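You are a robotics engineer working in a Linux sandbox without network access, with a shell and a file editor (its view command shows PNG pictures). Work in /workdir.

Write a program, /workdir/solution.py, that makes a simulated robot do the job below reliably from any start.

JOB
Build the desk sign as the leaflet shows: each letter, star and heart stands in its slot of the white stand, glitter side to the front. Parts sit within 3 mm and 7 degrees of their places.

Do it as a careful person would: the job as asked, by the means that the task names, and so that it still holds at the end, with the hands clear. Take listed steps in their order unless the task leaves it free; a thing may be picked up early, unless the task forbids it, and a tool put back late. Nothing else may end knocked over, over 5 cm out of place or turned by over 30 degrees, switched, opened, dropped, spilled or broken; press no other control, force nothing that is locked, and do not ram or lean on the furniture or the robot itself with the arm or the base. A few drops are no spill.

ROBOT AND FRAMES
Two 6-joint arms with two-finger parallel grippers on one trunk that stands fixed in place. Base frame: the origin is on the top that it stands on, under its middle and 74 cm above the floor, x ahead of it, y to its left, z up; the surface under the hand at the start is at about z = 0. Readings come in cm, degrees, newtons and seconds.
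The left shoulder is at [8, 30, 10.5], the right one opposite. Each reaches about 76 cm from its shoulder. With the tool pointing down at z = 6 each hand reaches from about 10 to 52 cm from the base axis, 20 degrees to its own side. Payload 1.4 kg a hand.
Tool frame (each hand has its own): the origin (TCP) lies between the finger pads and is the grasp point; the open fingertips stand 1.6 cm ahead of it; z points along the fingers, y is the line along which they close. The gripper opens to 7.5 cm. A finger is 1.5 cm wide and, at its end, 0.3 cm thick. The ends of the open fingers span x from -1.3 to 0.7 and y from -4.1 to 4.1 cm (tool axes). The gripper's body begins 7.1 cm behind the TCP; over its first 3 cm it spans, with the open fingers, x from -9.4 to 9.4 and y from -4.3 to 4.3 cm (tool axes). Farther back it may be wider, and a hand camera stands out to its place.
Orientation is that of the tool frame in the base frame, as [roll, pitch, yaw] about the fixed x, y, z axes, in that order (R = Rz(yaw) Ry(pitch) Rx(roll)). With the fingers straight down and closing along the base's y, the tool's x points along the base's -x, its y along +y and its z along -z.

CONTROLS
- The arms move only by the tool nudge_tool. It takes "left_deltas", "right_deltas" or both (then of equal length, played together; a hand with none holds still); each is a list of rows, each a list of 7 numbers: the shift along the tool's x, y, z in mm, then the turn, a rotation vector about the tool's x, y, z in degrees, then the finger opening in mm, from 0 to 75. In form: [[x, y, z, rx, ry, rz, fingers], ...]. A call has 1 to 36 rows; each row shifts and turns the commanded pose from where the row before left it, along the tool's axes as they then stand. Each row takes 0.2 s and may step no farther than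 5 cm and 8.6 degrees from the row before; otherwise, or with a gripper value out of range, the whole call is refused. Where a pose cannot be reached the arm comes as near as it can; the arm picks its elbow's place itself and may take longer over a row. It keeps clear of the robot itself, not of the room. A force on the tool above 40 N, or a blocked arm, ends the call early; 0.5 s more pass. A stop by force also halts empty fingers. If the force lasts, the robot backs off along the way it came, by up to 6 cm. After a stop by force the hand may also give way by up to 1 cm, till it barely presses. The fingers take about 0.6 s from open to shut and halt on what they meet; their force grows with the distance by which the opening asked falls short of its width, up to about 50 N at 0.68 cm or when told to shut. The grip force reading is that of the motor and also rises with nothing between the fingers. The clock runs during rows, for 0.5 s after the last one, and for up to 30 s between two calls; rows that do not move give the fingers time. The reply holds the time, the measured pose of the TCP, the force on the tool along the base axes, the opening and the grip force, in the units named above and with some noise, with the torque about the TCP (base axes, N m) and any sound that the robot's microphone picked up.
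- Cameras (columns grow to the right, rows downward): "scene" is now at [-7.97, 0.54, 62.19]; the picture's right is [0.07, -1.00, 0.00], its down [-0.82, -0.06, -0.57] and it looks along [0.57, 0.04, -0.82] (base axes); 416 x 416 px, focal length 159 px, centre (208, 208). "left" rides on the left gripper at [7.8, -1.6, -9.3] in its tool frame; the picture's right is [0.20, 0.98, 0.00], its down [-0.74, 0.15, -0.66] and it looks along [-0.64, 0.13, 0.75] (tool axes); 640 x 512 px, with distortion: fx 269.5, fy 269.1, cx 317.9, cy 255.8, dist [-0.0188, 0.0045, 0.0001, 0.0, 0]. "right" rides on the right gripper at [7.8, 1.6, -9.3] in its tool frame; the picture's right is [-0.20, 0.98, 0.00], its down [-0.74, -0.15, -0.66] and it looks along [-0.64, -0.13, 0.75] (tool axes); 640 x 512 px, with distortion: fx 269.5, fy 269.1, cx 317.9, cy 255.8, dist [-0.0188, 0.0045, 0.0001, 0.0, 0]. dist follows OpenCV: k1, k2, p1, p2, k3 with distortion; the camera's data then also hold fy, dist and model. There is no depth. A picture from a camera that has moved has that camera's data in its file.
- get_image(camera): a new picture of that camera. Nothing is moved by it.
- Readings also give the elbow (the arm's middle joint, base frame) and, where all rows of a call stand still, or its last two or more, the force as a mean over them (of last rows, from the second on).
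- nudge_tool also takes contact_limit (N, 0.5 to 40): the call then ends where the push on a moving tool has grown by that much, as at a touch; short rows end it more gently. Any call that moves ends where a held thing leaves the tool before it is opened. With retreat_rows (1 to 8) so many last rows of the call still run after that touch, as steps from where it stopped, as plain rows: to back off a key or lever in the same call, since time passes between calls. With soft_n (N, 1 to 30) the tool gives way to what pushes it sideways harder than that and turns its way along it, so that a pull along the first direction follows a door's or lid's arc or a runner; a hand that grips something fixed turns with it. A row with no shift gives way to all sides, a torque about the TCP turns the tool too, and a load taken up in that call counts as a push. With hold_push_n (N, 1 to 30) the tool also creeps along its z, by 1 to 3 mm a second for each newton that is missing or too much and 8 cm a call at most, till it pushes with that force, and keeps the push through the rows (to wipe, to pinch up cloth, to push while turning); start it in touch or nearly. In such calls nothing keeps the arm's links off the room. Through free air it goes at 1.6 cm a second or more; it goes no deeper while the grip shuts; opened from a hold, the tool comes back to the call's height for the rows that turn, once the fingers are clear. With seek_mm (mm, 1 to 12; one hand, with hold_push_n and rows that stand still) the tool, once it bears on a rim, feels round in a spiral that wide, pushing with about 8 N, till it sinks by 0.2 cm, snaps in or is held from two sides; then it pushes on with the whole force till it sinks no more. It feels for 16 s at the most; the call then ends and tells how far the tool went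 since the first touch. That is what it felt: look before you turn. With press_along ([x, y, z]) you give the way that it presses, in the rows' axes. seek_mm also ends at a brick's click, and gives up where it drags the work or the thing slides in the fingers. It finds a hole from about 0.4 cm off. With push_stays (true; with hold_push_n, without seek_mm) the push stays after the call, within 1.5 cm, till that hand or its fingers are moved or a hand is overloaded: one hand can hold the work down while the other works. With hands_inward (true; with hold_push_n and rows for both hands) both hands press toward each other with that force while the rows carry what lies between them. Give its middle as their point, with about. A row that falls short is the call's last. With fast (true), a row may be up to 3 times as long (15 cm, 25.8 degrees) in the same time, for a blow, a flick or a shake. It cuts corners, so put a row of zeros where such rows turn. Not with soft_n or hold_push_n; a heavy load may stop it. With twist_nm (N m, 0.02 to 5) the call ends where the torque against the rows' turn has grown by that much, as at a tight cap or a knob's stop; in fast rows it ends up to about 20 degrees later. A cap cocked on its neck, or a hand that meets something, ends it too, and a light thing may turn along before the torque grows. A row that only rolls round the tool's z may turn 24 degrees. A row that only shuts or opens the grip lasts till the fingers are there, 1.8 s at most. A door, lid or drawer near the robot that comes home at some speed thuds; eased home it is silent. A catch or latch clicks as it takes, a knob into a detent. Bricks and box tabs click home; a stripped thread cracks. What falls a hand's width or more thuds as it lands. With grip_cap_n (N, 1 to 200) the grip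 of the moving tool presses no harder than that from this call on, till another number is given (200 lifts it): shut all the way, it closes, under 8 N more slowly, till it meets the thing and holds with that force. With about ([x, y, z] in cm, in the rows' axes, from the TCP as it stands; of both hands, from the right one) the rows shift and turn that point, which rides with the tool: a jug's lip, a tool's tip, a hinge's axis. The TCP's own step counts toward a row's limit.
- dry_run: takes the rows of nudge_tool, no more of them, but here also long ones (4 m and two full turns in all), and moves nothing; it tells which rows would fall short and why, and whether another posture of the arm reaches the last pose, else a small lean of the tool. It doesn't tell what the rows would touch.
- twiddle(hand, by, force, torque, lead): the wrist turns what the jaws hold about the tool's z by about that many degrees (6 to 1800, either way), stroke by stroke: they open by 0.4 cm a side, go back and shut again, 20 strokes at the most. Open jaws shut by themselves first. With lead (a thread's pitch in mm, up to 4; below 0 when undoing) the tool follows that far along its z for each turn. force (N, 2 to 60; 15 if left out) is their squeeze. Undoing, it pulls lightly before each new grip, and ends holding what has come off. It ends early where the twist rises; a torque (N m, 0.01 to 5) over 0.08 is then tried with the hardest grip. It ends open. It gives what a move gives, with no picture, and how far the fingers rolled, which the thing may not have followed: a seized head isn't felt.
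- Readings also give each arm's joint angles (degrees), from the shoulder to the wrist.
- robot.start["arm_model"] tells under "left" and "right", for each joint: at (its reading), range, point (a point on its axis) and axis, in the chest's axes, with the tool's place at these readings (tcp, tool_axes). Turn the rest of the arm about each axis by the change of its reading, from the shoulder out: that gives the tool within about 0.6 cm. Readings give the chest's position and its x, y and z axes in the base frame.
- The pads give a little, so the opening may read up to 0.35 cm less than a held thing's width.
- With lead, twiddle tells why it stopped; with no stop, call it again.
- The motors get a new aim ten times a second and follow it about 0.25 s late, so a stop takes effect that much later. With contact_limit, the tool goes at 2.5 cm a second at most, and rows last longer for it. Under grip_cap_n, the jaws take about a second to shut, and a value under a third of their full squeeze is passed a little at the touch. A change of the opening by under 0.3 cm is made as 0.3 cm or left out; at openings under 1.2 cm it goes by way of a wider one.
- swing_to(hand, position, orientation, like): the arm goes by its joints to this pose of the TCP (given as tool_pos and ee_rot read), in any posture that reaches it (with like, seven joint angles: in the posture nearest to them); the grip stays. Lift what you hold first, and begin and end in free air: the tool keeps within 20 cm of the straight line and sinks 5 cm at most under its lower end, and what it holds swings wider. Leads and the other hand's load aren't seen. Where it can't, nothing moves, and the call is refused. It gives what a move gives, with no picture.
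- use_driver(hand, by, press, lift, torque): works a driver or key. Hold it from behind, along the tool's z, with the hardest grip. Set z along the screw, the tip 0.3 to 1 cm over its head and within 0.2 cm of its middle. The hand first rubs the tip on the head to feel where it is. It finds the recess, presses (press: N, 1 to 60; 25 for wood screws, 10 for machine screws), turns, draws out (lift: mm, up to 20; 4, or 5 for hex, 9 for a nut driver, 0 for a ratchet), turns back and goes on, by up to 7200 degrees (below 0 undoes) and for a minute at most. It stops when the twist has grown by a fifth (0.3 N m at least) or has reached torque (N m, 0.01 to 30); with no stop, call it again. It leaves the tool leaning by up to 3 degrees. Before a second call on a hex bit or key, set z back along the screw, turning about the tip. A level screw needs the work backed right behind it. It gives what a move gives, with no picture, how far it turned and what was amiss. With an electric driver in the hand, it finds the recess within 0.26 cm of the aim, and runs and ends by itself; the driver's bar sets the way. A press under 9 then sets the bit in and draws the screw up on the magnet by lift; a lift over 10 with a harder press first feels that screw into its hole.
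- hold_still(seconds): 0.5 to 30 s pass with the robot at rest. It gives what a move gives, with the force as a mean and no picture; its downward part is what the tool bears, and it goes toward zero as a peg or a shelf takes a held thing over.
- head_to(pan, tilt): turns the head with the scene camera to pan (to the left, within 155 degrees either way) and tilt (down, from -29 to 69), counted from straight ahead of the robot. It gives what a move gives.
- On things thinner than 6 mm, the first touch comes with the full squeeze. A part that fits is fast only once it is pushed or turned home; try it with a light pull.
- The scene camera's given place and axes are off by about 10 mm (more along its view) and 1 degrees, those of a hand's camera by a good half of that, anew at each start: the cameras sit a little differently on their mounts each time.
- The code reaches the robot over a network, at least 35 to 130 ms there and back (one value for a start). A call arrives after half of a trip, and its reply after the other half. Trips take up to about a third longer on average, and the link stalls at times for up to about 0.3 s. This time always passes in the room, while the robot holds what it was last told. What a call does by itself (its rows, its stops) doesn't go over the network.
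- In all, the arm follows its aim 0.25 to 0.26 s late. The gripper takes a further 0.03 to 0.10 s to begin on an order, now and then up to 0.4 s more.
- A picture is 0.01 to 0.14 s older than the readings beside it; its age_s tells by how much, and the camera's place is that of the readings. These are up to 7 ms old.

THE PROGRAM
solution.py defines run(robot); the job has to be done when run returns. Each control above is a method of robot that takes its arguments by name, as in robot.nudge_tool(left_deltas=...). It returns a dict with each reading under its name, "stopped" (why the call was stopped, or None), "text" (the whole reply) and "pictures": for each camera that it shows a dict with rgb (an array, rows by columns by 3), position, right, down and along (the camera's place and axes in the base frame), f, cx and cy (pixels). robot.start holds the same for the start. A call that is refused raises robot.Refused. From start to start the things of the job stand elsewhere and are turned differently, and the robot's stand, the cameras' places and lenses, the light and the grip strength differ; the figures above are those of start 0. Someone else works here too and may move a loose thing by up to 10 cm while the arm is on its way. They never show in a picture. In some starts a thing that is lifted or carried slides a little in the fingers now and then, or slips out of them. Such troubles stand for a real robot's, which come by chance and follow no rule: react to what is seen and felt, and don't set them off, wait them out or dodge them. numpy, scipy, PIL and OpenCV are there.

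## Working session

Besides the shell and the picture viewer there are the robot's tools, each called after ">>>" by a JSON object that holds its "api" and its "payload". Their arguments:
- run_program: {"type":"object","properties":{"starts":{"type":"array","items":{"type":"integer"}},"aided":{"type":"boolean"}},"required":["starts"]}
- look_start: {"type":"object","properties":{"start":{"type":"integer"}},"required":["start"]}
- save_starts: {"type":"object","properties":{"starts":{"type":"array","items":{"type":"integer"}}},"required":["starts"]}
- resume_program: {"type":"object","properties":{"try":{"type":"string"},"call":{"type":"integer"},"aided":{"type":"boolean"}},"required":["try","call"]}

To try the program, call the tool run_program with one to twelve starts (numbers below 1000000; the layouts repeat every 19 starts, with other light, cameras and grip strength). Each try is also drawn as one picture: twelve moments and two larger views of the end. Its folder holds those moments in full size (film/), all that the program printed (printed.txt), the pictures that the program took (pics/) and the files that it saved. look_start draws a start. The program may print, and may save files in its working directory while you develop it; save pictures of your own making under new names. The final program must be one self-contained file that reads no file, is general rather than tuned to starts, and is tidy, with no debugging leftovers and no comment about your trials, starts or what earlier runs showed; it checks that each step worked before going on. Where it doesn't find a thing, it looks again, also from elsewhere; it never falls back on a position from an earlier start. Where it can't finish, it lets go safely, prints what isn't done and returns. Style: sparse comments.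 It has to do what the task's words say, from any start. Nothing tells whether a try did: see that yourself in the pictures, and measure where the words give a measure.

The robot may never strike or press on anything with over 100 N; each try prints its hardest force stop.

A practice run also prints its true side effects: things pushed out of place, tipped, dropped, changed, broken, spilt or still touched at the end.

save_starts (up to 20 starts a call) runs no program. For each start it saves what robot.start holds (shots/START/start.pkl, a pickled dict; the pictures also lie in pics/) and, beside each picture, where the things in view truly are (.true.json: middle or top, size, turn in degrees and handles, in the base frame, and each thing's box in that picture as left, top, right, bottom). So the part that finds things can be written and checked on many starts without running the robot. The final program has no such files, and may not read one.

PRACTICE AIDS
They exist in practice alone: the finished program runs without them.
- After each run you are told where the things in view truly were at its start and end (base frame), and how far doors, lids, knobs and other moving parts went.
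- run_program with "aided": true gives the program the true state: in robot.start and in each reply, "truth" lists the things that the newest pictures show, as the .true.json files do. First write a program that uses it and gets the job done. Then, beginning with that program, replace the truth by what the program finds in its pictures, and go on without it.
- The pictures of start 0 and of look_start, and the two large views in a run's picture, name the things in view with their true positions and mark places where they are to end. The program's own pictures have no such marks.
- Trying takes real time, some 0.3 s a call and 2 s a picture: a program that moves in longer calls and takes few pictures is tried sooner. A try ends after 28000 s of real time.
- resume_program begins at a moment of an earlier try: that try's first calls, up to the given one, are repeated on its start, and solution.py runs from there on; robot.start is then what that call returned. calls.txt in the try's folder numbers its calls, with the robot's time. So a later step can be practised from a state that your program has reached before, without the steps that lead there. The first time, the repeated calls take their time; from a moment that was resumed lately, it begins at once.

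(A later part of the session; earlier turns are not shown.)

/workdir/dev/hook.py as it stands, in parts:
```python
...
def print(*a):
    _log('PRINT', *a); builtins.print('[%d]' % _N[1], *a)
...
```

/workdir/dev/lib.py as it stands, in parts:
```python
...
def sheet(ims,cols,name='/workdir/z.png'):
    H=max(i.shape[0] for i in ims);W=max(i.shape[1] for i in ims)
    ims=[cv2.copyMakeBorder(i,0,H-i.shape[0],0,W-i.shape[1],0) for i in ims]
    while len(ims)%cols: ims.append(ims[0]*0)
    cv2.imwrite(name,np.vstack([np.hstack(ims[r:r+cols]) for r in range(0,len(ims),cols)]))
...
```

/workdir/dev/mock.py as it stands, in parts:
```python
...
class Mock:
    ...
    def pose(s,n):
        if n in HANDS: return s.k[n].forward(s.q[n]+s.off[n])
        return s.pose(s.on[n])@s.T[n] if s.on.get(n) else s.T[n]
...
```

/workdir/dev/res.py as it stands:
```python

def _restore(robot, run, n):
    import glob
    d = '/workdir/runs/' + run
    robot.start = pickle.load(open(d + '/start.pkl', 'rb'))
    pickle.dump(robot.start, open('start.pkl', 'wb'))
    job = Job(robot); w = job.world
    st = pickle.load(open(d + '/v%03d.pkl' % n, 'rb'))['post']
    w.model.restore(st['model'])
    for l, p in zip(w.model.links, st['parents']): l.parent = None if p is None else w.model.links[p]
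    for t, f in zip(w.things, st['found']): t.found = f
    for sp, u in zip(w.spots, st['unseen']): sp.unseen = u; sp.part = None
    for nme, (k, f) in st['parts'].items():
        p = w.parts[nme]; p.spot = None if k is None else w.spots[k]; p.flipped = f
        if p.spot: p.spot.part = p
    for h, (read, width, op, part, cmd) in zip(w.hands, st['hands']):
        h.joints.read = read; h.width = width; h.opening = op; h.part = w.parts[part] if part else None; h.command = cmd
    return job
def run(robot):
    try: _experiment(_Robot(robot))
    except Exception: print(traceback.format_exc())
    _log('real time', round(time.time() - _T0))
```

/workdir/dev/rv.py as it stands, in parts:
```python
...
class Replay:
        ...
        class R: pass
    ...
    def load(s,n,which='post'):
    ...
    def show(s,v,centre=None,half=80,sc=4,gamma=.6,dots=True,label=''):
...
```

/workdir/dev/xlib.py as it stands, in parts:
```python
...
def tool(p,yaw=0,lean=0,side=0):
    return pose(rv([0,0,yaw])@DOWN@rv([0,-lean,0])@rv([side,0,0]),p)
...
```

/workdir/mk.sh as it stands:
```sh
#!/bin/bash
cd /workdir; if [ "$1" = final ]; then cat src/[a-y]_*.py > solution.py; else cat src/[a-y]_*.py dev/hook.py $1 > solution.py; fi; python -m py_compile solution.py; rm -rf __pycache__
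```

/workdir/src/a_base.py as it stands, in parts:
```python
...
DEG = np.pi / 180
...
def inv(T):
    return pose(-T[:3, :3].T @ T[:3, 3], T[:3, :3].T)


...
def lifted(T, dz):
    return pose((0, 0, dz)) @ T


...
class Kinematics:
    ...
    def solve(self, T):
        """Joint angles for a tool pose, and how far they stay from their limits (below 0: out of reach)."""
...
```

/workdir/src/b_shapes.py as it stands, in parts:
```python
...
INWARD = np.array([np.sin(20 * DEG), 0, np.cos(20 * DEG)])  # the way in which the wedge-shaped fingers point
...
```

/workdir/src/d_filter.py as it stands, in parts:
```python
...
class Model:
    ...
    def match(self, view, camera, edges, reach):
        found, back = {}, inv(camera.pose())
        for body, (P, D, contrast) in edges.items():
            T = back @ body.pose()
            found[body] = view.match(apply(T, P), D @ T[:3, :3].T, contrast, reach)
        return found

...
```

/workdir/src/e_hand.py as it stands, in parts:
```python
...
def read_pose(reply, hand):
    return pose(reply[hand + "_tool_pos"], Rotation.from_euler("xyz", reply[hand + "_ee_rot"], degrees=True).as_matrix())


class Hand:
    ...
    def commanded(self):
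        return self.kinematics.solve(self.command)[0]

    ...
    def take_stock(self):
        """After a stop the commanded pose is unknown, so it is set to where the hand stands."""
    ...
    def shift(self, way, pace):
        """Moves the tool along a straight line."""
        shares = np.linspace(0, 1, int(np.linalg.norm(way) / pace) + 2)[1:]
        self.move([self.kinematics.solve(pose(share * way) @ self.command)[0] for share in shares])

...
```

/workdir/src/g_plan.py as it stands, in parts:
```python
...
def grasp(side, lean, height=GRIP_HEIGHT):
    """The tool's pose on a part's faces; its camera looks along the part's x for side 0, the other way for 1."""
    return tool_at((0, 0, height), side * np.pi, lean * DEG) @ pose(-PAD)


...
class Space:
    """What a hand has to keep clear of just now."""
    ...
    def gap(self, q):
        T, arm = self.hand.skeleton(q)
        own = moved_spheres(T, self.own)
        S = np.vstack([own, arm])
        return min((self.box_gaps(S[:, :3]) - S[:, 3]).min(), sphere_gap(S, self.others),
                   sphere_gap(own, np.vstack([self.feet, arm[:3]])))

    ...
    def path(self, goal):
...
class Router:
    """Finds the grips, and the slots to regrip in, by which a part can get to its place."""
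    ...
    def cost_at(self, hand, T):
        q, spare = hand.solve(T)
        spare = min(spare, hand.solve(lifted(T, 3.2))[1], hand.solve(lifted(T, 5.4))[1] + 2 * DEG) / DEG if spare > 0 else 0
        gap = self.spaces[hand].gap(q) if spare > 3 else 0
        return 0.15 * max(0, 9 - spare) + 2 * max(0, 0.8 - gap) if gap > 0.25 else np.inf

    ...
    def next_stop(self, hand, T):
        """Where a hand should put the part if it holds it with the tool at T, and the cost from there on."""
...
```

```bash
cd /workdir/dev && cat > /tmp/a.py <<'EOF'
import sys;sys.path.insert(0,'/workdir/dev')
from rv import *
ims=[]
r=Replay('/workdir/runs/018_start116')
for n in(51,53,54): ims.append(cv2.resize(r.show(r.load(n),None,sc=1,dots=False,label=str(n)),(400,320)))
r=Replay('/workdir/runs/018_start117')
for n in(137,138,139,140,141,143):
    v=r.load(n);ims.append(cv2.resize(r.show(v,np.array([38.9,-5.3,3.2]),half=100,sc=2,label=str(n)),(400,400))[40:360])
sheet(ims,3)
r=Replay('/workdir/runs/018_start115');r.load(84);w=r.w;h=w.hands[0];R=Router(w,h.part,[]);T=inv(h.part.T)
print(R.next_stop(h,T),T, [(i,f,round(c,2)) for i,s in enumerate(w.spots) if s in R.free for f in(0,1) if (c:=R.cost_at(h,s.pose(f)@T))<9])
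EOF
python /tmp/a.py
```

```text
(None, inf) [[-0.87  0.    0.49 -0.4 ]
 [-0.    1.   -0.   -0.01]
 [-0.49 -0.   -0.87  3.21]
 [ 0.    0.    0.    1.  ]] []
```

View /workdir/z.png

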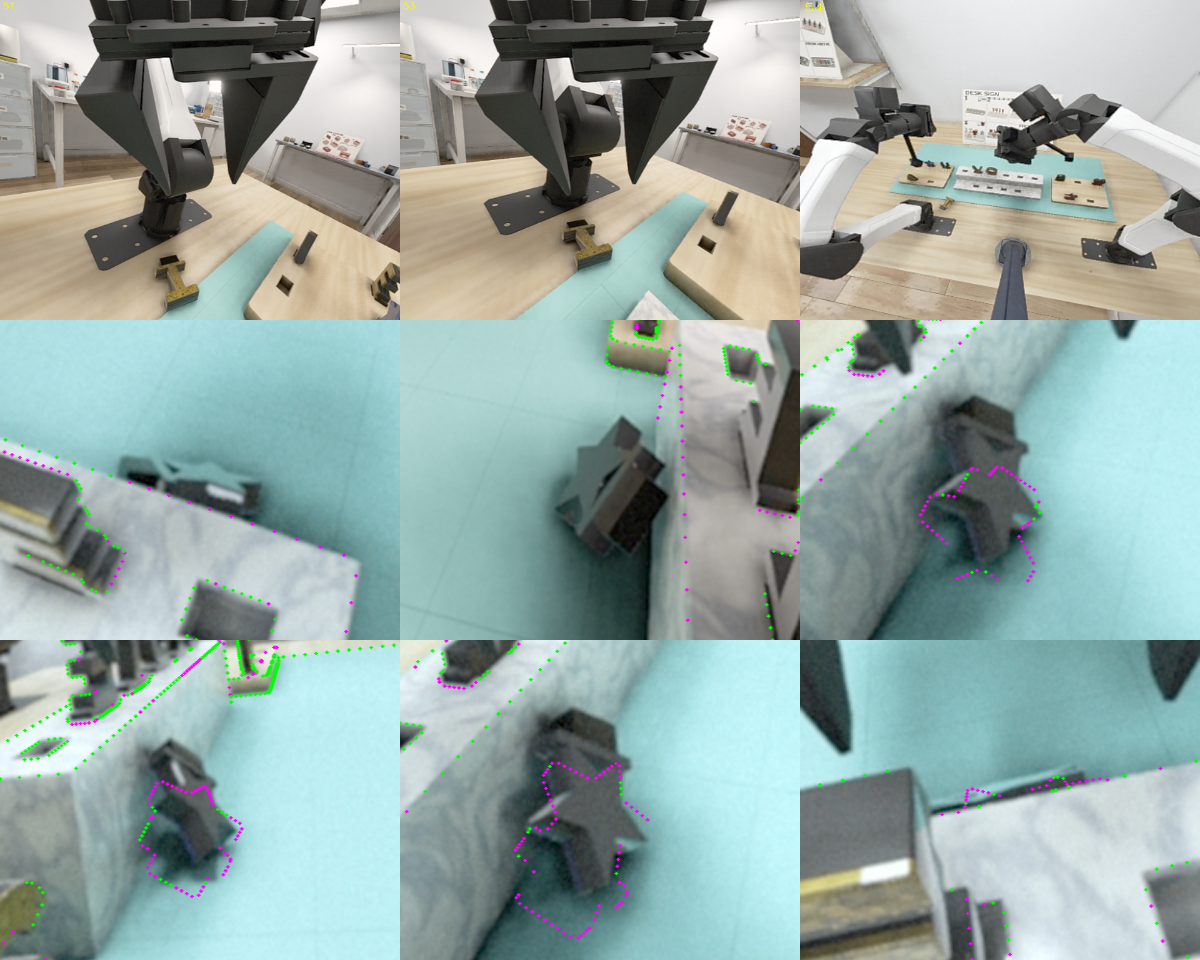

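```bash
cd /workdir && cat > dev/x6.py <<'EOF'
def _experiment(robot):
    job = _restore(robot, '018_start116', 51); w = job.world; hand = w.hands[1]; part = w.parts['T']
    def say(r): builtins.print([l[:330] for l in r['text'].split('\n') if not re.match(r'(left|right)_|chest|head|clock|truth', l)], r.get('stopped'))
    import re
    way = -hand.tool.pose()[:3, :3] @ INWARD
    say(robot.dry_run(right_deltas=[[*map(float, 15 * INWARD), 0, 0, 0, 46]] * 5))
    for k in range(3):
        hand.shift(-2 * way, .6); say(hand.reply)
        builtins.print(hand.command[:3, 3] - read_pose(hand.reply, 'right')[:3, 3], hand.reply['right_wrist_force'], (hand.joints.read - hand.commanded()) / DEG, Space(w, hand, None, [part]).gap(hand.joints.read))
    hand.shift(6 * way, .6); say(hand.reply)
    builtins.print(hand.command[:3, 3] - read_pose(hand.reply, 'right')[:3, 3], (hand.joints.read - hand.commanded()) / DEG)
    hand.take_stock(); say(hand.reply); hand.shift(2 * way, .6)
    builtins.print(hand.command[:3, 3] - read_pose(hand.reply, 'right')[:3, 3], (hand.joints.read - hand.commanded()) / DEG)
EOF
./mk.sh "dev/res.py dev/x6.py"; cat > /tmp/a.py <<'EOF'
import sys;sys.path.insert(0,'/workdir/dev')
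from rv import *
r=Replay('/workdir/runs/018_start115')
for n in(83,84):
    r.load(n);w=r.w;h=w.hands[0];part=w.parts['T'];R=Router(w,part,[]);G=inv(part.T)
    for i in(3,14):
        T=w.spots[i].pose()@G;q,sp=h.solve(T);print(i,q/DEG,[h.solve(lifted(T,z))[1]/DEG for z in(0,3.2,5.4)],R.spaces[h].gap(q),R.cost_at(h,w.spots[i].pose()@grasp(0,30)))
EOF
python /tmp/a.py
```

```text
3 [-28.48  -6.2  121.33  34.66   2.29   7.2 ] [np.float64(43.79167305313372), np.float64(40.507210953597806), np.float64(38.03418100939512)] 0.13588742268674991 0.4947949152773039
14 [-62.75  47.27  57.83  47.57  12.52  26.16] [np.float64(12.04402643685062), np.float64(7.904638489848333), np.float64(3.926807237299972)] 0.13588742268675114 0.7798503007510112
3 [-28.46  -6.19 121.31  34.65   2.28   7.19] [np.float64(43.781025638461244), np.float64(40.49675430281648), np.float64(38.02381256884745)] 0.134730169241279 0.4947923392299871
14 [-62.71  47.2   57.92  47.51  12.49  26.12] [np.float64(12.08854638314659), np.float64(7.9588631563383565), np.float64(3.996458264682672)] 0.1347301692412749 0.7666488745024373
```

>>> {"api": "resume_program", "payload": {"try": "018_start116", "call": 142, "aided": true}}

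```text
start 116: the program ran to its end; ended at 373 s after 7 calls; force stops 0; side effects: none; picture: runs/019_start116/film.png
truly, at the start (base frame, cm): sign stand middle [27.0, 9.2, 3.9], turned -90.0 degrees; standing star middle [24.0, -16.7, 4.1], turned -90.0 degrees; standing v letter middle [33.0, -20.3, 4.0], turned -90.0 degrees; standing o letter middle [24.0, -23.9, 4.2], turned -90.0 degrees; standing t letter middle [24.0, 35.1, 4.0], turned 90.0 degrees; standing e letter middle [33.0, 45.5, 4.0], turned -90.0 degrees; standing star middle [33.0, 38.7, 4.1], turned -90.0 degrees; standing u letter middle [33.0, 31.9, 4.1], turned 90.0 degrees; standing s letter middle [33.0, -13.5, 4.1], turned 90.0 degrees; standing heart middle [33.0, -27.1, 3.9], turned -90.0 degrees; letter holder middle [28.5, 38.7, 1.7], turned -90.0 degrees; letter holder middle [28.5, -20.3, 1.7], turned -90.0 degrees; work board middle [34.0, 9.2, 0.4], turned -90.0 degrees; sign leaflet middle [62.9, 10.6, 13.3], turned -90.0 degrees
truly, at the end (base frame, cm): sign stand middle [27.0, 9.2, 3.9], turned -90.0 degrees; standing v letter middle [29.4, 17.0, 8.5], turned -89.0 degrees; standing o letter middle [29.4, 11.8, 8.7], turned -90.0 degrees; standing t letter middle [15.0, 25.8, 1.1], turned -109.0 degrees; standing e letter middle [33.0, 45.5, 4.0], turned -90.0 degrees; standing star middle [33.0, 38.7, 4.1], turned -90.0 degrees; standing u letter middle [33.0, 31.9, 4.1], turned 90.0 degrees; standing a letter middle [24.0, 42.3, 4.1], turned -90.0 degrees; standing heart middle [33.0, -27.1, 3.9], turned -90.0 degrees; letter holder middle [28.5, 38.7, 1.7], turned -90.0 degrees; work board middle [34.0, 9.2, 0.4], turned -90.0 degrees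; sign leaflet middle [62.9, 10.6, 13.3], turned -90.0 degrees
['right hand would fall short: row 4, 5 (row 4: the arm would meet the other arm; short by 1.0 cm and 0.0 degrees; no clear posture reaches the last pose from here; it does with the tool turned by [12.0, -6.0, -7.0] degrees about the base axes)'] None
["right joints allow a turn about the tool's z of: [30.0, -50.0]"] None
[ 0.14  0.15 -0.68] [0.0, 0.9, 2.0] [ 0.26 -1.04  0.43 -0.01  0.52  0.18] 1.1709435843874179
["right joints allow a turn about the tool's z of: [10.0, -50.0]"] None
[ 0.17  0.16 -0.9 ] [-1.2, -0.1, 0.3] [ 0.31 -1.27  0.39  0.08  0.57  0.2 ] 1.2051100206271048
['right hand out of reach, approached as far as the arm can: row 3 (row 3: the arm would meet the other arm; short by 0.4 cm and 0.0 degrees)', "right joints allow a turn about the tool's z of: [0.0, -50.0]"] None
[ 0.15  0.42 -1.78] [-0.8, -1.5, 0.5] [ 0.22 -1.77 -0.7   1.67  0.58  0.21] 1.3068909232053674
["right joints allow a turn about the tool's z of: [20.0, -50.0]"] None
[ 0.    0.26 -0.45] [ 0.08 -0.05 -1.1   1.32  0.45  0.02]
[] None
[ 0.03 -0.01 -0.37] [ 0.02 -0.89  0.99 -0.8  -0.06 -0.09]
```

```bash
cd /workdir; ls; wc -l src/*.py; cat mk.sh; ls dev runs | head -150
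```

```text
all_scene.png
dev
mk.sh
pics
runs
shots
solution.py
src
start0
tab.py
z.png
z2.png
z3.png
   159 src/a_base.py
   224 src/b_shapes.py
   295 src/c_vision.py
   215 src/d_filter.py
   127 src/e_hand.py
   340 src/f_world.py
   336 src/g_plan.py
   488 src/h_job.py
  2184 total
#!/bin/bash
cd /workdir; if [ "$1" = final ]; then cat src/[a-y]_*.py > solution.py; else cat src/[a-y]_*.py dev/hook.py $1 > solution.py; fi; python -m py_compile solution.py; rm -rf __pycache__
dev:
an2.py
col.py
colstat.py
cu.py
cu2.py
d1.py
drops.py
drops2.py
e1.py
e2.py
e3.py
e4.py
e5.py
err.py
err2.py
err3.py
ev.py
f3.py
f4.py
f5.py
f6.py
fing.py
fing2.py
fitstand.py
grid.py
hook.py
jumps.py
lens.py
lg.sh
lib.py
mock.py
only.py
reach.py
rect.pkl
rect.py
res.py
retake.py
retake2.py
rv.py
shares.py
shp.py
shp2.py
shp3.py
slip.py
stat1.py
t1.py
t2.py
t3.py
t4.py
top.py
top2.py
track.pkl
track.py
track2.pkl
track2.py
vis0.py
x1.py
x2.py
x3.py
x4.py
x5.py
x6.py
xlib.py

runs:
002_start1
003_start0
004_start0
004_start3
005_start0
005_start10
005_start14
006_start0
007_start0
007_start3
008_start5
009_start8
010_start8
011_start8
012_start8
013_start8
014_start0
014_start11
014_start8
014_start9
015_start100
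015_start101
015_start102
015_start103
015_start104
015_start105
015_start106
015_start107
015_start108
015_start109
016_start103
017_start110
017_start111
017_start112
017_start113
018_start114
018_start115
018_start116
018_start117
019_start116
```

```bash
cd /workdir; cat src/a_base.py src/b_shapes.py
```

```text
"""Builds the desk sign: moves each letter, star and heart from its holder into its slot.

Lengths are in cm and angles in radians, unless a name or a call says otherwise.
"""
import collections
import contextlib
import functools
import itertools

import cv2
import numpy as np
from scipy.optimize import linear_sum_assignment
from scipy.spatial.transform import Rotation

DEG = np.pi / 180
HANDS = ("left", "right")


# ---------------------------------------------------------------- poses

def turn(v):
    return cv2.Rodrigues(np.array(v, float))[0]


def turn_of(R):
    return Rotation.from_matrix(R[:3, :3]).as_rotvec()


def pose(p=(0, 0, 0), R=None):
    T = np.eye(4)
    T[:3, 3] = p
    if R is not None:
        T[:3, :3] = R
    return T


def step(v):
    return pose(v[:3], turn(v[3:6]))


def step_of(T):
    return np.r_[T[:3, 3], turn_of(T)]


def planar(x, y, z, yaw):
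    return pose((x, y, z), turn((0, 0, yaw)))


def heading(T, degrees):
    return T[:3, :3] @ (np.cos(degrees * DEG), np.sin(degrees * DEG), 0)


def inv(T):
    return pose(-T[:3, :3].T @ T[:3, 3], T[:3, :3].T)


def is_near(A, B, shift, degrees):
    off = step_of(inv(A) @ B)
    return np.linalg.norm(off[:3]) < shift and np.linalg.norm(off[3:]) < degrees * DEG


def adjoint(T):
    A = np.zeros((6, 6))
    A[:3, :3] = A[3:, 3:] = T[:3, :3]
    A[:3, 3:] = np.cross(T[:3, 3], T[:3, :3].T).T
    return A


def apply(T, P):
    return np.asarray(P) @ T[:3, :3].T + T[:3, 3]


def unit(v):
    v = np.asarray(v, float)
    return v / (np.linalg.norm(v, axis=-1, keepdims=True) + 1e-12)


def frame(x, y, z, p):
    U, _, V = np.linalg.svd(np.array([x, y, z], float).T)
    return pose(p, U @ V)


def moved_spheres(T, S):
    return np.c_[apply(T, S[:, :3]), S[:, 3]]


def lifted(T, dz):
    return pose((0, 0, dz)) @ T


UP, DOWN = np.array([0, 0, 1.0]), np.diag([-1.0, 1, -1])


def tool_at(p, yaw=0.0, lean=0.0):
    """Fingers down; the camera looks toward yaw, and lean swings the fingertips that way."""
    return pose(p, turn((0, 0, yaw)) @ DOWN @ turn((0, -lean, 0)))


class Kinematics:
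    """Joints: base yaw, shoulder, elbow, wrist pitch, wrist yaw, roll."""

    def __init__(self, start, hand):
        model = start["arm_model"][hand]
        point = np.array(model["point"]) + start["chest position"]
        axis = unit(model["axis"])
        tool = frame(*model["tool_axes"], np.add(model["tcp"], start["chest position"]))
        self.base = np.r_[point[0, :2], point[1, 2]]
        self.offset = np.linalg.norm((point[1] - point[0])[:2])
        upper, fore = point[3] - point[1], point[4] - point[3]
        self.upper, self.fore = np.linalg.norm(upper), np.linalg.norm(fore)
        self.crank = model["at"][3] * DEG - np.arctan2(np.cross(upper, fore) @ axis[3], upper @ fore)
        wrist = point[6] + axis[6] * ((point[5] - point[6]) @ axis[6])
        self.link = np.linalg.norm(wrist - point[4])
        self.tip = -apply(inv(tool), wrist)
        span = np.array(model["range"])[[0, 1, 3, 4, 5, 6]]
        span[0] = np.abs(span[0]).min() * np.array([-1, 1])
        span[4] -= 90
        self.span = span * DEG

    def chain(self, q):
        """The tool's pose, and a point and the axis of each joint."""
        R = turn((0, 0, q[0]))
        across = R[:, 1]
        pitch = np.cumsum(q[1:4])
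        out = [R @ (np.sin(a), 0, np.cos(a)) for a in (pitch[0], pitch[1] - self.crank, pitch[2])]
        shoulder = self.base + R[:, 0] * self.offset
        elbow = shoulder + self.upper * out[0]
        knuckle = elbow + self.fore * out[1]
        wrist = knuckle + self.link * out[2]
        bent = R @ turn((0, pitch[2], 0)) @ turn((q[4], 0, 0))
        R = bent @ turn((0, 0, q[5]))
        return (pose(wrist + R @ self.tip, R), np.array([self.base, shoulder, elbow, knuckle, wrist, wrist]),
                np.array([(0, 0, 1), across, across, across, bent[:, 0], bent[:, 2]]))

    def forward(self, q):
        return self.chain(q)[0]

    def solve(self, T):
        """Joint angles for a tool pose, and how far they stay from their limits (below 0: out of reach)."""
        w = apply(T, -self.tip) - self.base
        yaw = np.arctan2(w[1], w[0])
        R = turn((0, 0, -yaw)) @ T[:3, :3]
        pitch = np.arctan2(R[0, 2], R[2, 2]) % (2 * np.pi)
        r = np.hypot(w[0], w[1]) - self.offset - self.link * np.sin(pitch)
        h = w[2] - self.link * np.cos(pitch)
        c = (r * r + h * h - self.upper ** 2 - self.fore ** 2) / (2 * self.upper * self.fore)
        bend = np.arccos(np.clip(c, -1, 1))
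        shoulder = np.arctan2(r, h) - np.arctan2(self.fore * np.sin(bend), self.upper + self.fore * np.cos(bend))
        elbow = bend + self.crank
        q = np.array([yaw, shoulder, elbow, pitch - shoulder - elbow,
                      -np.arcsin(np.clip(R[1, 2], -1, 1)), np.arctan2(R[1, 0], R[1, 1])])
        spare = min((q - self.span[:, 0]).min(), (self.span[:, 1] - q).min(), (bend - 20 * DEG) / 2,
                    (np.hypot(w[0], w[1]) - 6) / 20)
        return q, spare - max(0.0, c - 1)

    def reaches(self, q):
        """Whether the robot, given the tool's pose, would take this posture."""
        same, spare = self.solve(self.forward(q))
        return spare > 0 and np.allclose(same, q, atol=0.01)


# ---------------------------------------------------------------- shapes

# The parts are dark but glossy: seen at a slant their faces show SHEEN, nearly edge-on GLARE.
WALL, TABLE, MAT, WOOD, WOOD_SIDE, STONE, STONE_SIDE, GLARE, SHEEN, SLOT, SIDE, BACK, GOLD, RED, BLUE = range(15)
COLOURS = np.array([(190, 190, 190), (195, 168, 125), (120, 180, 178), (196, 172, 137), (108, 100, 74),
                    (178, 175, 178), (104, 108, 108), (165, 160, 150), (85, 85, 80), (54, 52, 52), (52, 50, 50),
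                    (36, 31, 23), (60, 44, 13), (52, 15, 13), (23, 31, 62)], np.float32)
UPRIGHT = pose(R=turn((90 * DEG, 0, 0)))


def area(loop):
    return np.sum(loop[:, 0] * np.roll(loop[:, 1], -1) - loop[:, 1] * np.roll(loop[:, 0], -1)) / 2


def box(x0, x1, y0, y1):
    return np.array([(x0, y0), (x1, y0), (x1, y1), (x0, y1)], float)


def arc(x, y, rx, ry, start, end, n):
    a = np.linspace(start, end, n) * DEG
    return np.c_[x + rx * np.cos(a), y + ry * np.sin(a)]


class Solid:
    """Flat faces to draw, and points along the edges to look for in pictures."""

    def __init__(self, glossy=False):
        self.faces, self.glossy = [], glossy
        self.edges = np.zeros((0, 5, 3))  # point, direction, normals of both faces, (outline only, 0, 0)

    def add_edge(self, a, b, n1, n2, gap, outline=False, trim=0.08):
        length = np.linalg.norm(b - a)
        n = max(1, round(length / gap))
        trim = min(trim, length / 4)
        along = trim + (np.arange(n) + 0.5) / n * (length - 2 * trim)
        d = (b - a) / length
        self.edges = np.concatenate([self.edges, [(a + t * d, d, n1, n2, (outline, 0, 0)) for t in along]])

    def add_prism(self, loops, lo, hi, T, caps, side, gap, top=None):
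        up = T[:3, 2]
        rims = {lo: [], hi: []}
        for k, loop in enumerate(loops):
            loop = np.array(loop, float)
            if (area(loop) > 0) != (k == 0):
                loop = loop[::-1]
            low, high = (apply(T, np.c_[loop, np.full(len(loop), z)]) for z in (lo, hi))
            rims[lo].append(low)
            rims[hi].append(high)
            normals = unit(np.cross(np.roll(low, -1, 0) - low, up))
            for i, n in enumerate(normals):
                j = (i + 1) % len(loop)
                self.faces.append(([np.array([low[i], low[j], high[j], high[i]])], n,
                                   top if top and n[2] > 0.9 else side))
                if gap:
                    self.add_edge(low[i], low[j], n, -up, gap)
                    self.add_edge(high[i], high[j], n, up, gap)
                    if np.cross(n, normals[j]) @ up > 0:
                        self.add_edge(low[j], high[j], n, normals[j], gap, outline=top is None)
        self.faces += [(rims[lo], -up, caps[0]), (rims[hi], up, caps[1])]
        return self

    def add_patch(self, loop, z, label, gap):
        rim, up = np.c_[loop, np.full(len(loop), z)], np.array([0, 0, 1.0])
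        self.faces.append(([rim + 0.02 * up], up, label))
        for a, b in zip(rim, np.roll(rim, -1, 0)) if gap else ():
            self.add_edge(a, b, up, up, gap, trim=0.15)
        return self


BOARD_TOP, BOARD_SIZE = 0.8, (82.0, 34.0)
STAND_SIZE, STEP_TOP = (32.0, 9.8, 6.2), 2.2
SLOT_SIZE, SLOT_DEPTH = (2.35, 1.34), 1.2
STAND_SLOTS = ([((i - 2.5) * 5.2, 2.42, STAND_SIZE[2]) for i in range(6)]
               + [((i - 1.5) * 5.2, -2.72, STEP_TOP) for i in range(4)])
HOLDER_SIZE = (19.0, 13.0, 1.7)
HOLDER_SLOTS = [(x, 4.5, HOLDER_SIZE[2]) for x in (-6.8, 0, 6.8)] + [(x, -4.5, HOLDER_SIZE[2]) for x in (-3.6, 3.6)]
THICKNESS = 1.2


def mirrored(half):
    half = np.array(half, float)
    return np.vstack([half, half[half[:, 0] > 0][::-1] * (-1, 1)])


# Parts are seen from the front, with the origin under the middle of the tab.
BAR = 1.6
TAB, FOOT = box(-1.1, 1.1, 0, SLOT_DEPTH), [(-1.8, BAR), (-1.8, SLOT_DEPTH), (1.8, SLOT_DEPTH), (1.8, BAR)]
OUTLINES = {
    "star": [mirrored([(1.33, BAR), (1.02, 3.11), (2.17, 4.12), (0.62, 4.3), (0, 5.72)]),
             mirrored([(1.05, BAR), (0, 2.4)])],
    "heart": [mirrored([(0.53, BAR), (1.09, 2.16), (1.61, 2.75), (1.96, 3.38), (2.11, 4.08), (1.96, 4.76),
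                        (1.6, 5.15), (1.08, 5.32), (0.53, 5.14), (0.23, 4.88), (0, 4.47)])],
    "A": [mirrored([(2.25, BAR), (0.49, 5.52)]), mirrored([(0.55, 3.2), (0, 4.53)]),
          mirrored([(1.22, BAR), (0.92, 2.45)])],
    "E": [[(1.36, BAR), (1.36, 2.39), (-0.46, 2.39), (-0.46, 3.2), (1.16, 3.2), (1.16, 3.96), (-0.46, 3.96),
           (-0.46, 4.74), (1.35, 4.74), (1.35, 5.53), (-1.38, 5.53), (-1.38, BAR)]],
    "O": [arc(0, 3.7, 2.14, 2.14, -70, 250, 19), arc(0, 3.69, 1.23, 1.27, 0, 337.5, 16)],
    "S": [[(0.95, BAR), (1.46, 2.05), (1.78, 2.63), (1.63, 3.21), (1.21, 3.67), (0.51, 3.98), (-0.19, 4.14),
           (-0.56, 4.32), (-0.65, 4.57), (-0.38, 4.8), (0.19, 4.87), (0.62, 4.76), (0.87, 4.43), (1.68, 4.71),
           (1.39, 5.2), (0.89, 5.53), (0.2, 5.65), (-0.53, 5.62), (-1.15, 5.28), (-1.48, 4.77), (-1.47, 4.19),
           (-1.16, 3.7), (-0.56, 3.46), (0.12, 3.3), (0.62, 3.1), (0.9, 2.76), (0.62, 2.46), (0.06, 2.37),
           (-0.5, 2.45), (-0.85, 2.7), (-0.93, 2.97), (-1.72, 2.87), (-1.63, 2.32), (-1.25, 1.89), (-0.88, BAR)]],
    "T": [mirrored([(0.44, BAR), (0.44, 4.69), (1.67, 4.69), (1.67, 5.52)])],
    "U": [mirrored([(0.8, BAR), (1.33, 2.09), (1.63, 2.82), (1.63, 5.51), (0.76, 5.51), (0.76, 2.99), (0.57, 2.56),
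                    (0, 2.39)])],
    "V": [mirrored([(0.51, BAR), (1.96, 5.52), (1.03, 5.52), (0, 2.76)])],
}


def slot_rim(x, y):
    return box(-1, 1, -1, 1) * SLOT_SIZE / 2 + (x, y)


def make_board():
    w, d = np.array(BOARD_SIZE) / 2
    solid = Solid().add_patch(box(-w - 25, w + 25, -d - 30, d + 8), -BOARD_TOP, TABLE, None)
    solid.add_prism([box(-w, w, -d, d)], -BOARD_TOP, 0, pose(), (MAT, MAT), WOOD_SIDE, 1.5)
    solid.edges = solid.edges[np.abs(solid.edges[:, 0, 2]) < 0.01]
    return solid


def make_stand():
    w, d, h = STAND_SIZE[0] / 2, STAND_SIZE[1] / 2, STAND_SIZE[2]
    profile = [(-d, 0), (d, 0), (d, h), (0, h), (0, STEP_TOP), (-d, STEP_TOP)]
    solid = Solid().add_prism([profile], -w, w, frame((0, 1, 0), (0, 0, 1), (1, 0, 0), (0, 0, 0)),
                              (STONE_SIDE, STONE_SIDE), STONE_SIDE, 0.7, top=STONE)
    solid.edges = solid.edges[solid.edges[:, 0, 2] > 0.01]
    for x, y, z in STAND_SLOTS:
        solid.add_patch(slot_rim(x, y), z, SLOT, 0.3)
    return solid


def make_holder(r=0.6):
    w, d = HOLDER_SIZE[0] / 2 - r, HOLDER_SIZE[1] / 2 - r
    corners = [(w, d), (-w, d), (-w, -d), (w, -d)]
    rim = np.vstack([arc(x, y, r, r, 90 * i, 90 * i + 90, 4) for i, (x, y) in enumerate(corners)])
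    solid = Solid().add_prism([rim], 0, HOLDER_SIZE[2], pose(), (WOOD, WOOD), WOOD_SIDE, 0.5)
    for x, y, z in HOLDER_SLOTS:
        solid.add_patch(slot_rim(x, y), z, SLOT, 0.3)
    return solid


def part_loops(name):
    outline, *holes = OUTLINES[name.split()[-1]]
    return [np.vstack([FOOT, outline]), *map(np.array, holes)]


def make_part(name, glitter):
    solid = Solid(glossy=True).add_prism([TAB], -0.59, 0.57, UPRIGHT, (SIDE, SIDE), SIDE, 0.25)
    return solid.add_prism(part_loops(name), -0.59, 0.57, UPRIGHT, (BACK, glitter), SIDE, 0.25)


def fill_part(name, gap):
    """Points all through a part."""
    def inside(loop, p):
        return cv2.pointPolygonTest(np.float32(loop), p, False) > 0
    outline, *holes = part_loops(name)
    grid = itertools.product(np.arange(-2.4, 2.41, gap), np.arange(gap / 2, 6, gap))
    flat = [p for p in grid if inside(TAB, p) or (inside(outline, p) and not any(inside(hole, p) for hole in holes))]
    return np.array([(x, y, z) for x, z in flat for y in np.linspace(-0.48, 0.48, 6)])


PAD = np.array([-0.4, 0, 0.25])  # the middle of the fingers' hold, in the tool frame
INWARD = np.array([np.sin(20 * DEG), 0, np.cos(20 * DEG)])  # the way in which the wedge-shaped fingers point


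class Gripper:
    """The shape of a hand in its tool frame. The two hands are mirror images."""

    TIP = [(0.78, 0.27, 1.68), (0.71, 0.01, 1.65), (-0.49, -0.02, 1.55), (-3.62, 0.12, -2.13)]
    NEAR = [(0.76, 2.55, -6.01), (0.82, 2.51, -5.32), (0.78, 0.76, -1.09)]
    FAR = [(0.69, 2.44, -6.79), (0.82, 2.3, -4.79), (0.82, 0.73, -1.11)]
    PLATE = [(0.8, -3.01, -6.27), (0.89, -1.8, -6.3)]

    def __init__(self, hand):
        self.side = 1 if hand == "right" else -1

    def finger(self, points, width, sign):
        return (np.array(points, float) + (0, width / 2, 0)) * (1, sign * self.side, 1)

    def outline(self, width):
        """Edges of the wide-open fingers as the hand's own camera sees them."""
        P, D = [], []
        for sign, line in ((1, self.NEAR + self.TIP[:2]), (1, self.TIP[2:]), (-1, self.FAR + self.TIP), (-1, self.PLATE)):
            line = self.finger(line, width, sign)
            for a, b in zip(line, line[1:]):
                n = int(np.clip(np.linalg.norm(b - a) / 0.25, 2, 14))
                for t in np.linspace(0.15, 0.85, n) if n > 2 else (0.4, 0.6):
                    P.append(a + t * (b - a))
                    D.append(unit(b - a) * sign * self.side)
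        return np.array(P), np.array(D), np.tile([1.0, 0, 0], (len(P), 1))

    def pieces(self, width):
        """Convex pieces that hold the whole hand."""
        def slab(*levels):
            return [(x, y, z) for z, back, thick in levels for x in (0.8, back) for y in (0, thick)]
        finger = [slab((1.7, -0.55, 0.3), (-1, -2.7, 0.8)), slab((-1, -2.7, 0.8), (-4.7, -6, 2.45)),
                  slab((-4.7, -6, 2.45), (-6.2, -9.4, 2.6), (-7.3, -9.4, 2.6))]
        plate = [(x, y, z) for x in (0.8, -2) for y in (0, -3.7) for z in (-6.1, -7.4)]
        body = [(x, y, z) for x in (0.7, -9.4) for y in (-4.3, 4.3) for z in (-7, -10)]
        motor = [(x - 4.4, y, z) for x, y in arc(0, 0, 3.2, 3.2, 0, 315, 8) for z in (-10, -20)]
        return ([self.finger(p, width, s) for p in finger for s in (1, -1)]
                + [self.finger(plate, width, -1), np.array(body), np.array(motor)])

    def boom(self):
        return corners((5, 1.6 * self.side, -11), (5, 2.8, 4))

    @functools.cache
    def spheres(self, width):
        """Spheres (x, y, z, radius) that cover the hand; those of the fingers are mere points."""
        depth, back, thick = (-1.7, 1, 4.7, 6.2, 7.3), (-0.55, -2.7, -6, -9.4, -9.4), (0.3, 0.8, 2.45, 2.6, 2.6)
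        S = [(x, y, -8.5, 1.5) for x in np.linspace(-8.2, -0.4, 5) for y in np.linspace(-3.1, 3.1, 4)]
        S += [(-4.4, 0, z, 3.5) for z in (-12, -15, -18)] + [(7.8, 1.6 * self.side, -9.3, 2), (4, self.side, -11, 2)]
        for d in np.linspace(depth[0], depth[-1], 12):
            edge, t = np.interp(d, depth, back), np.interp(d, depth, thick)
            S += [(x, s * (width / 2 + y), -d, 0) for x in np.linspace(edge, 0.8, int((0.8 - edge) / 1.2) + 2)
                  for y in (0, t) for s in (1, -1)]
        return np.array(S)


def corners(centre, half):
    return centre + np.array(list(itertools.product((-1, 1), repeat=3))) * half
```

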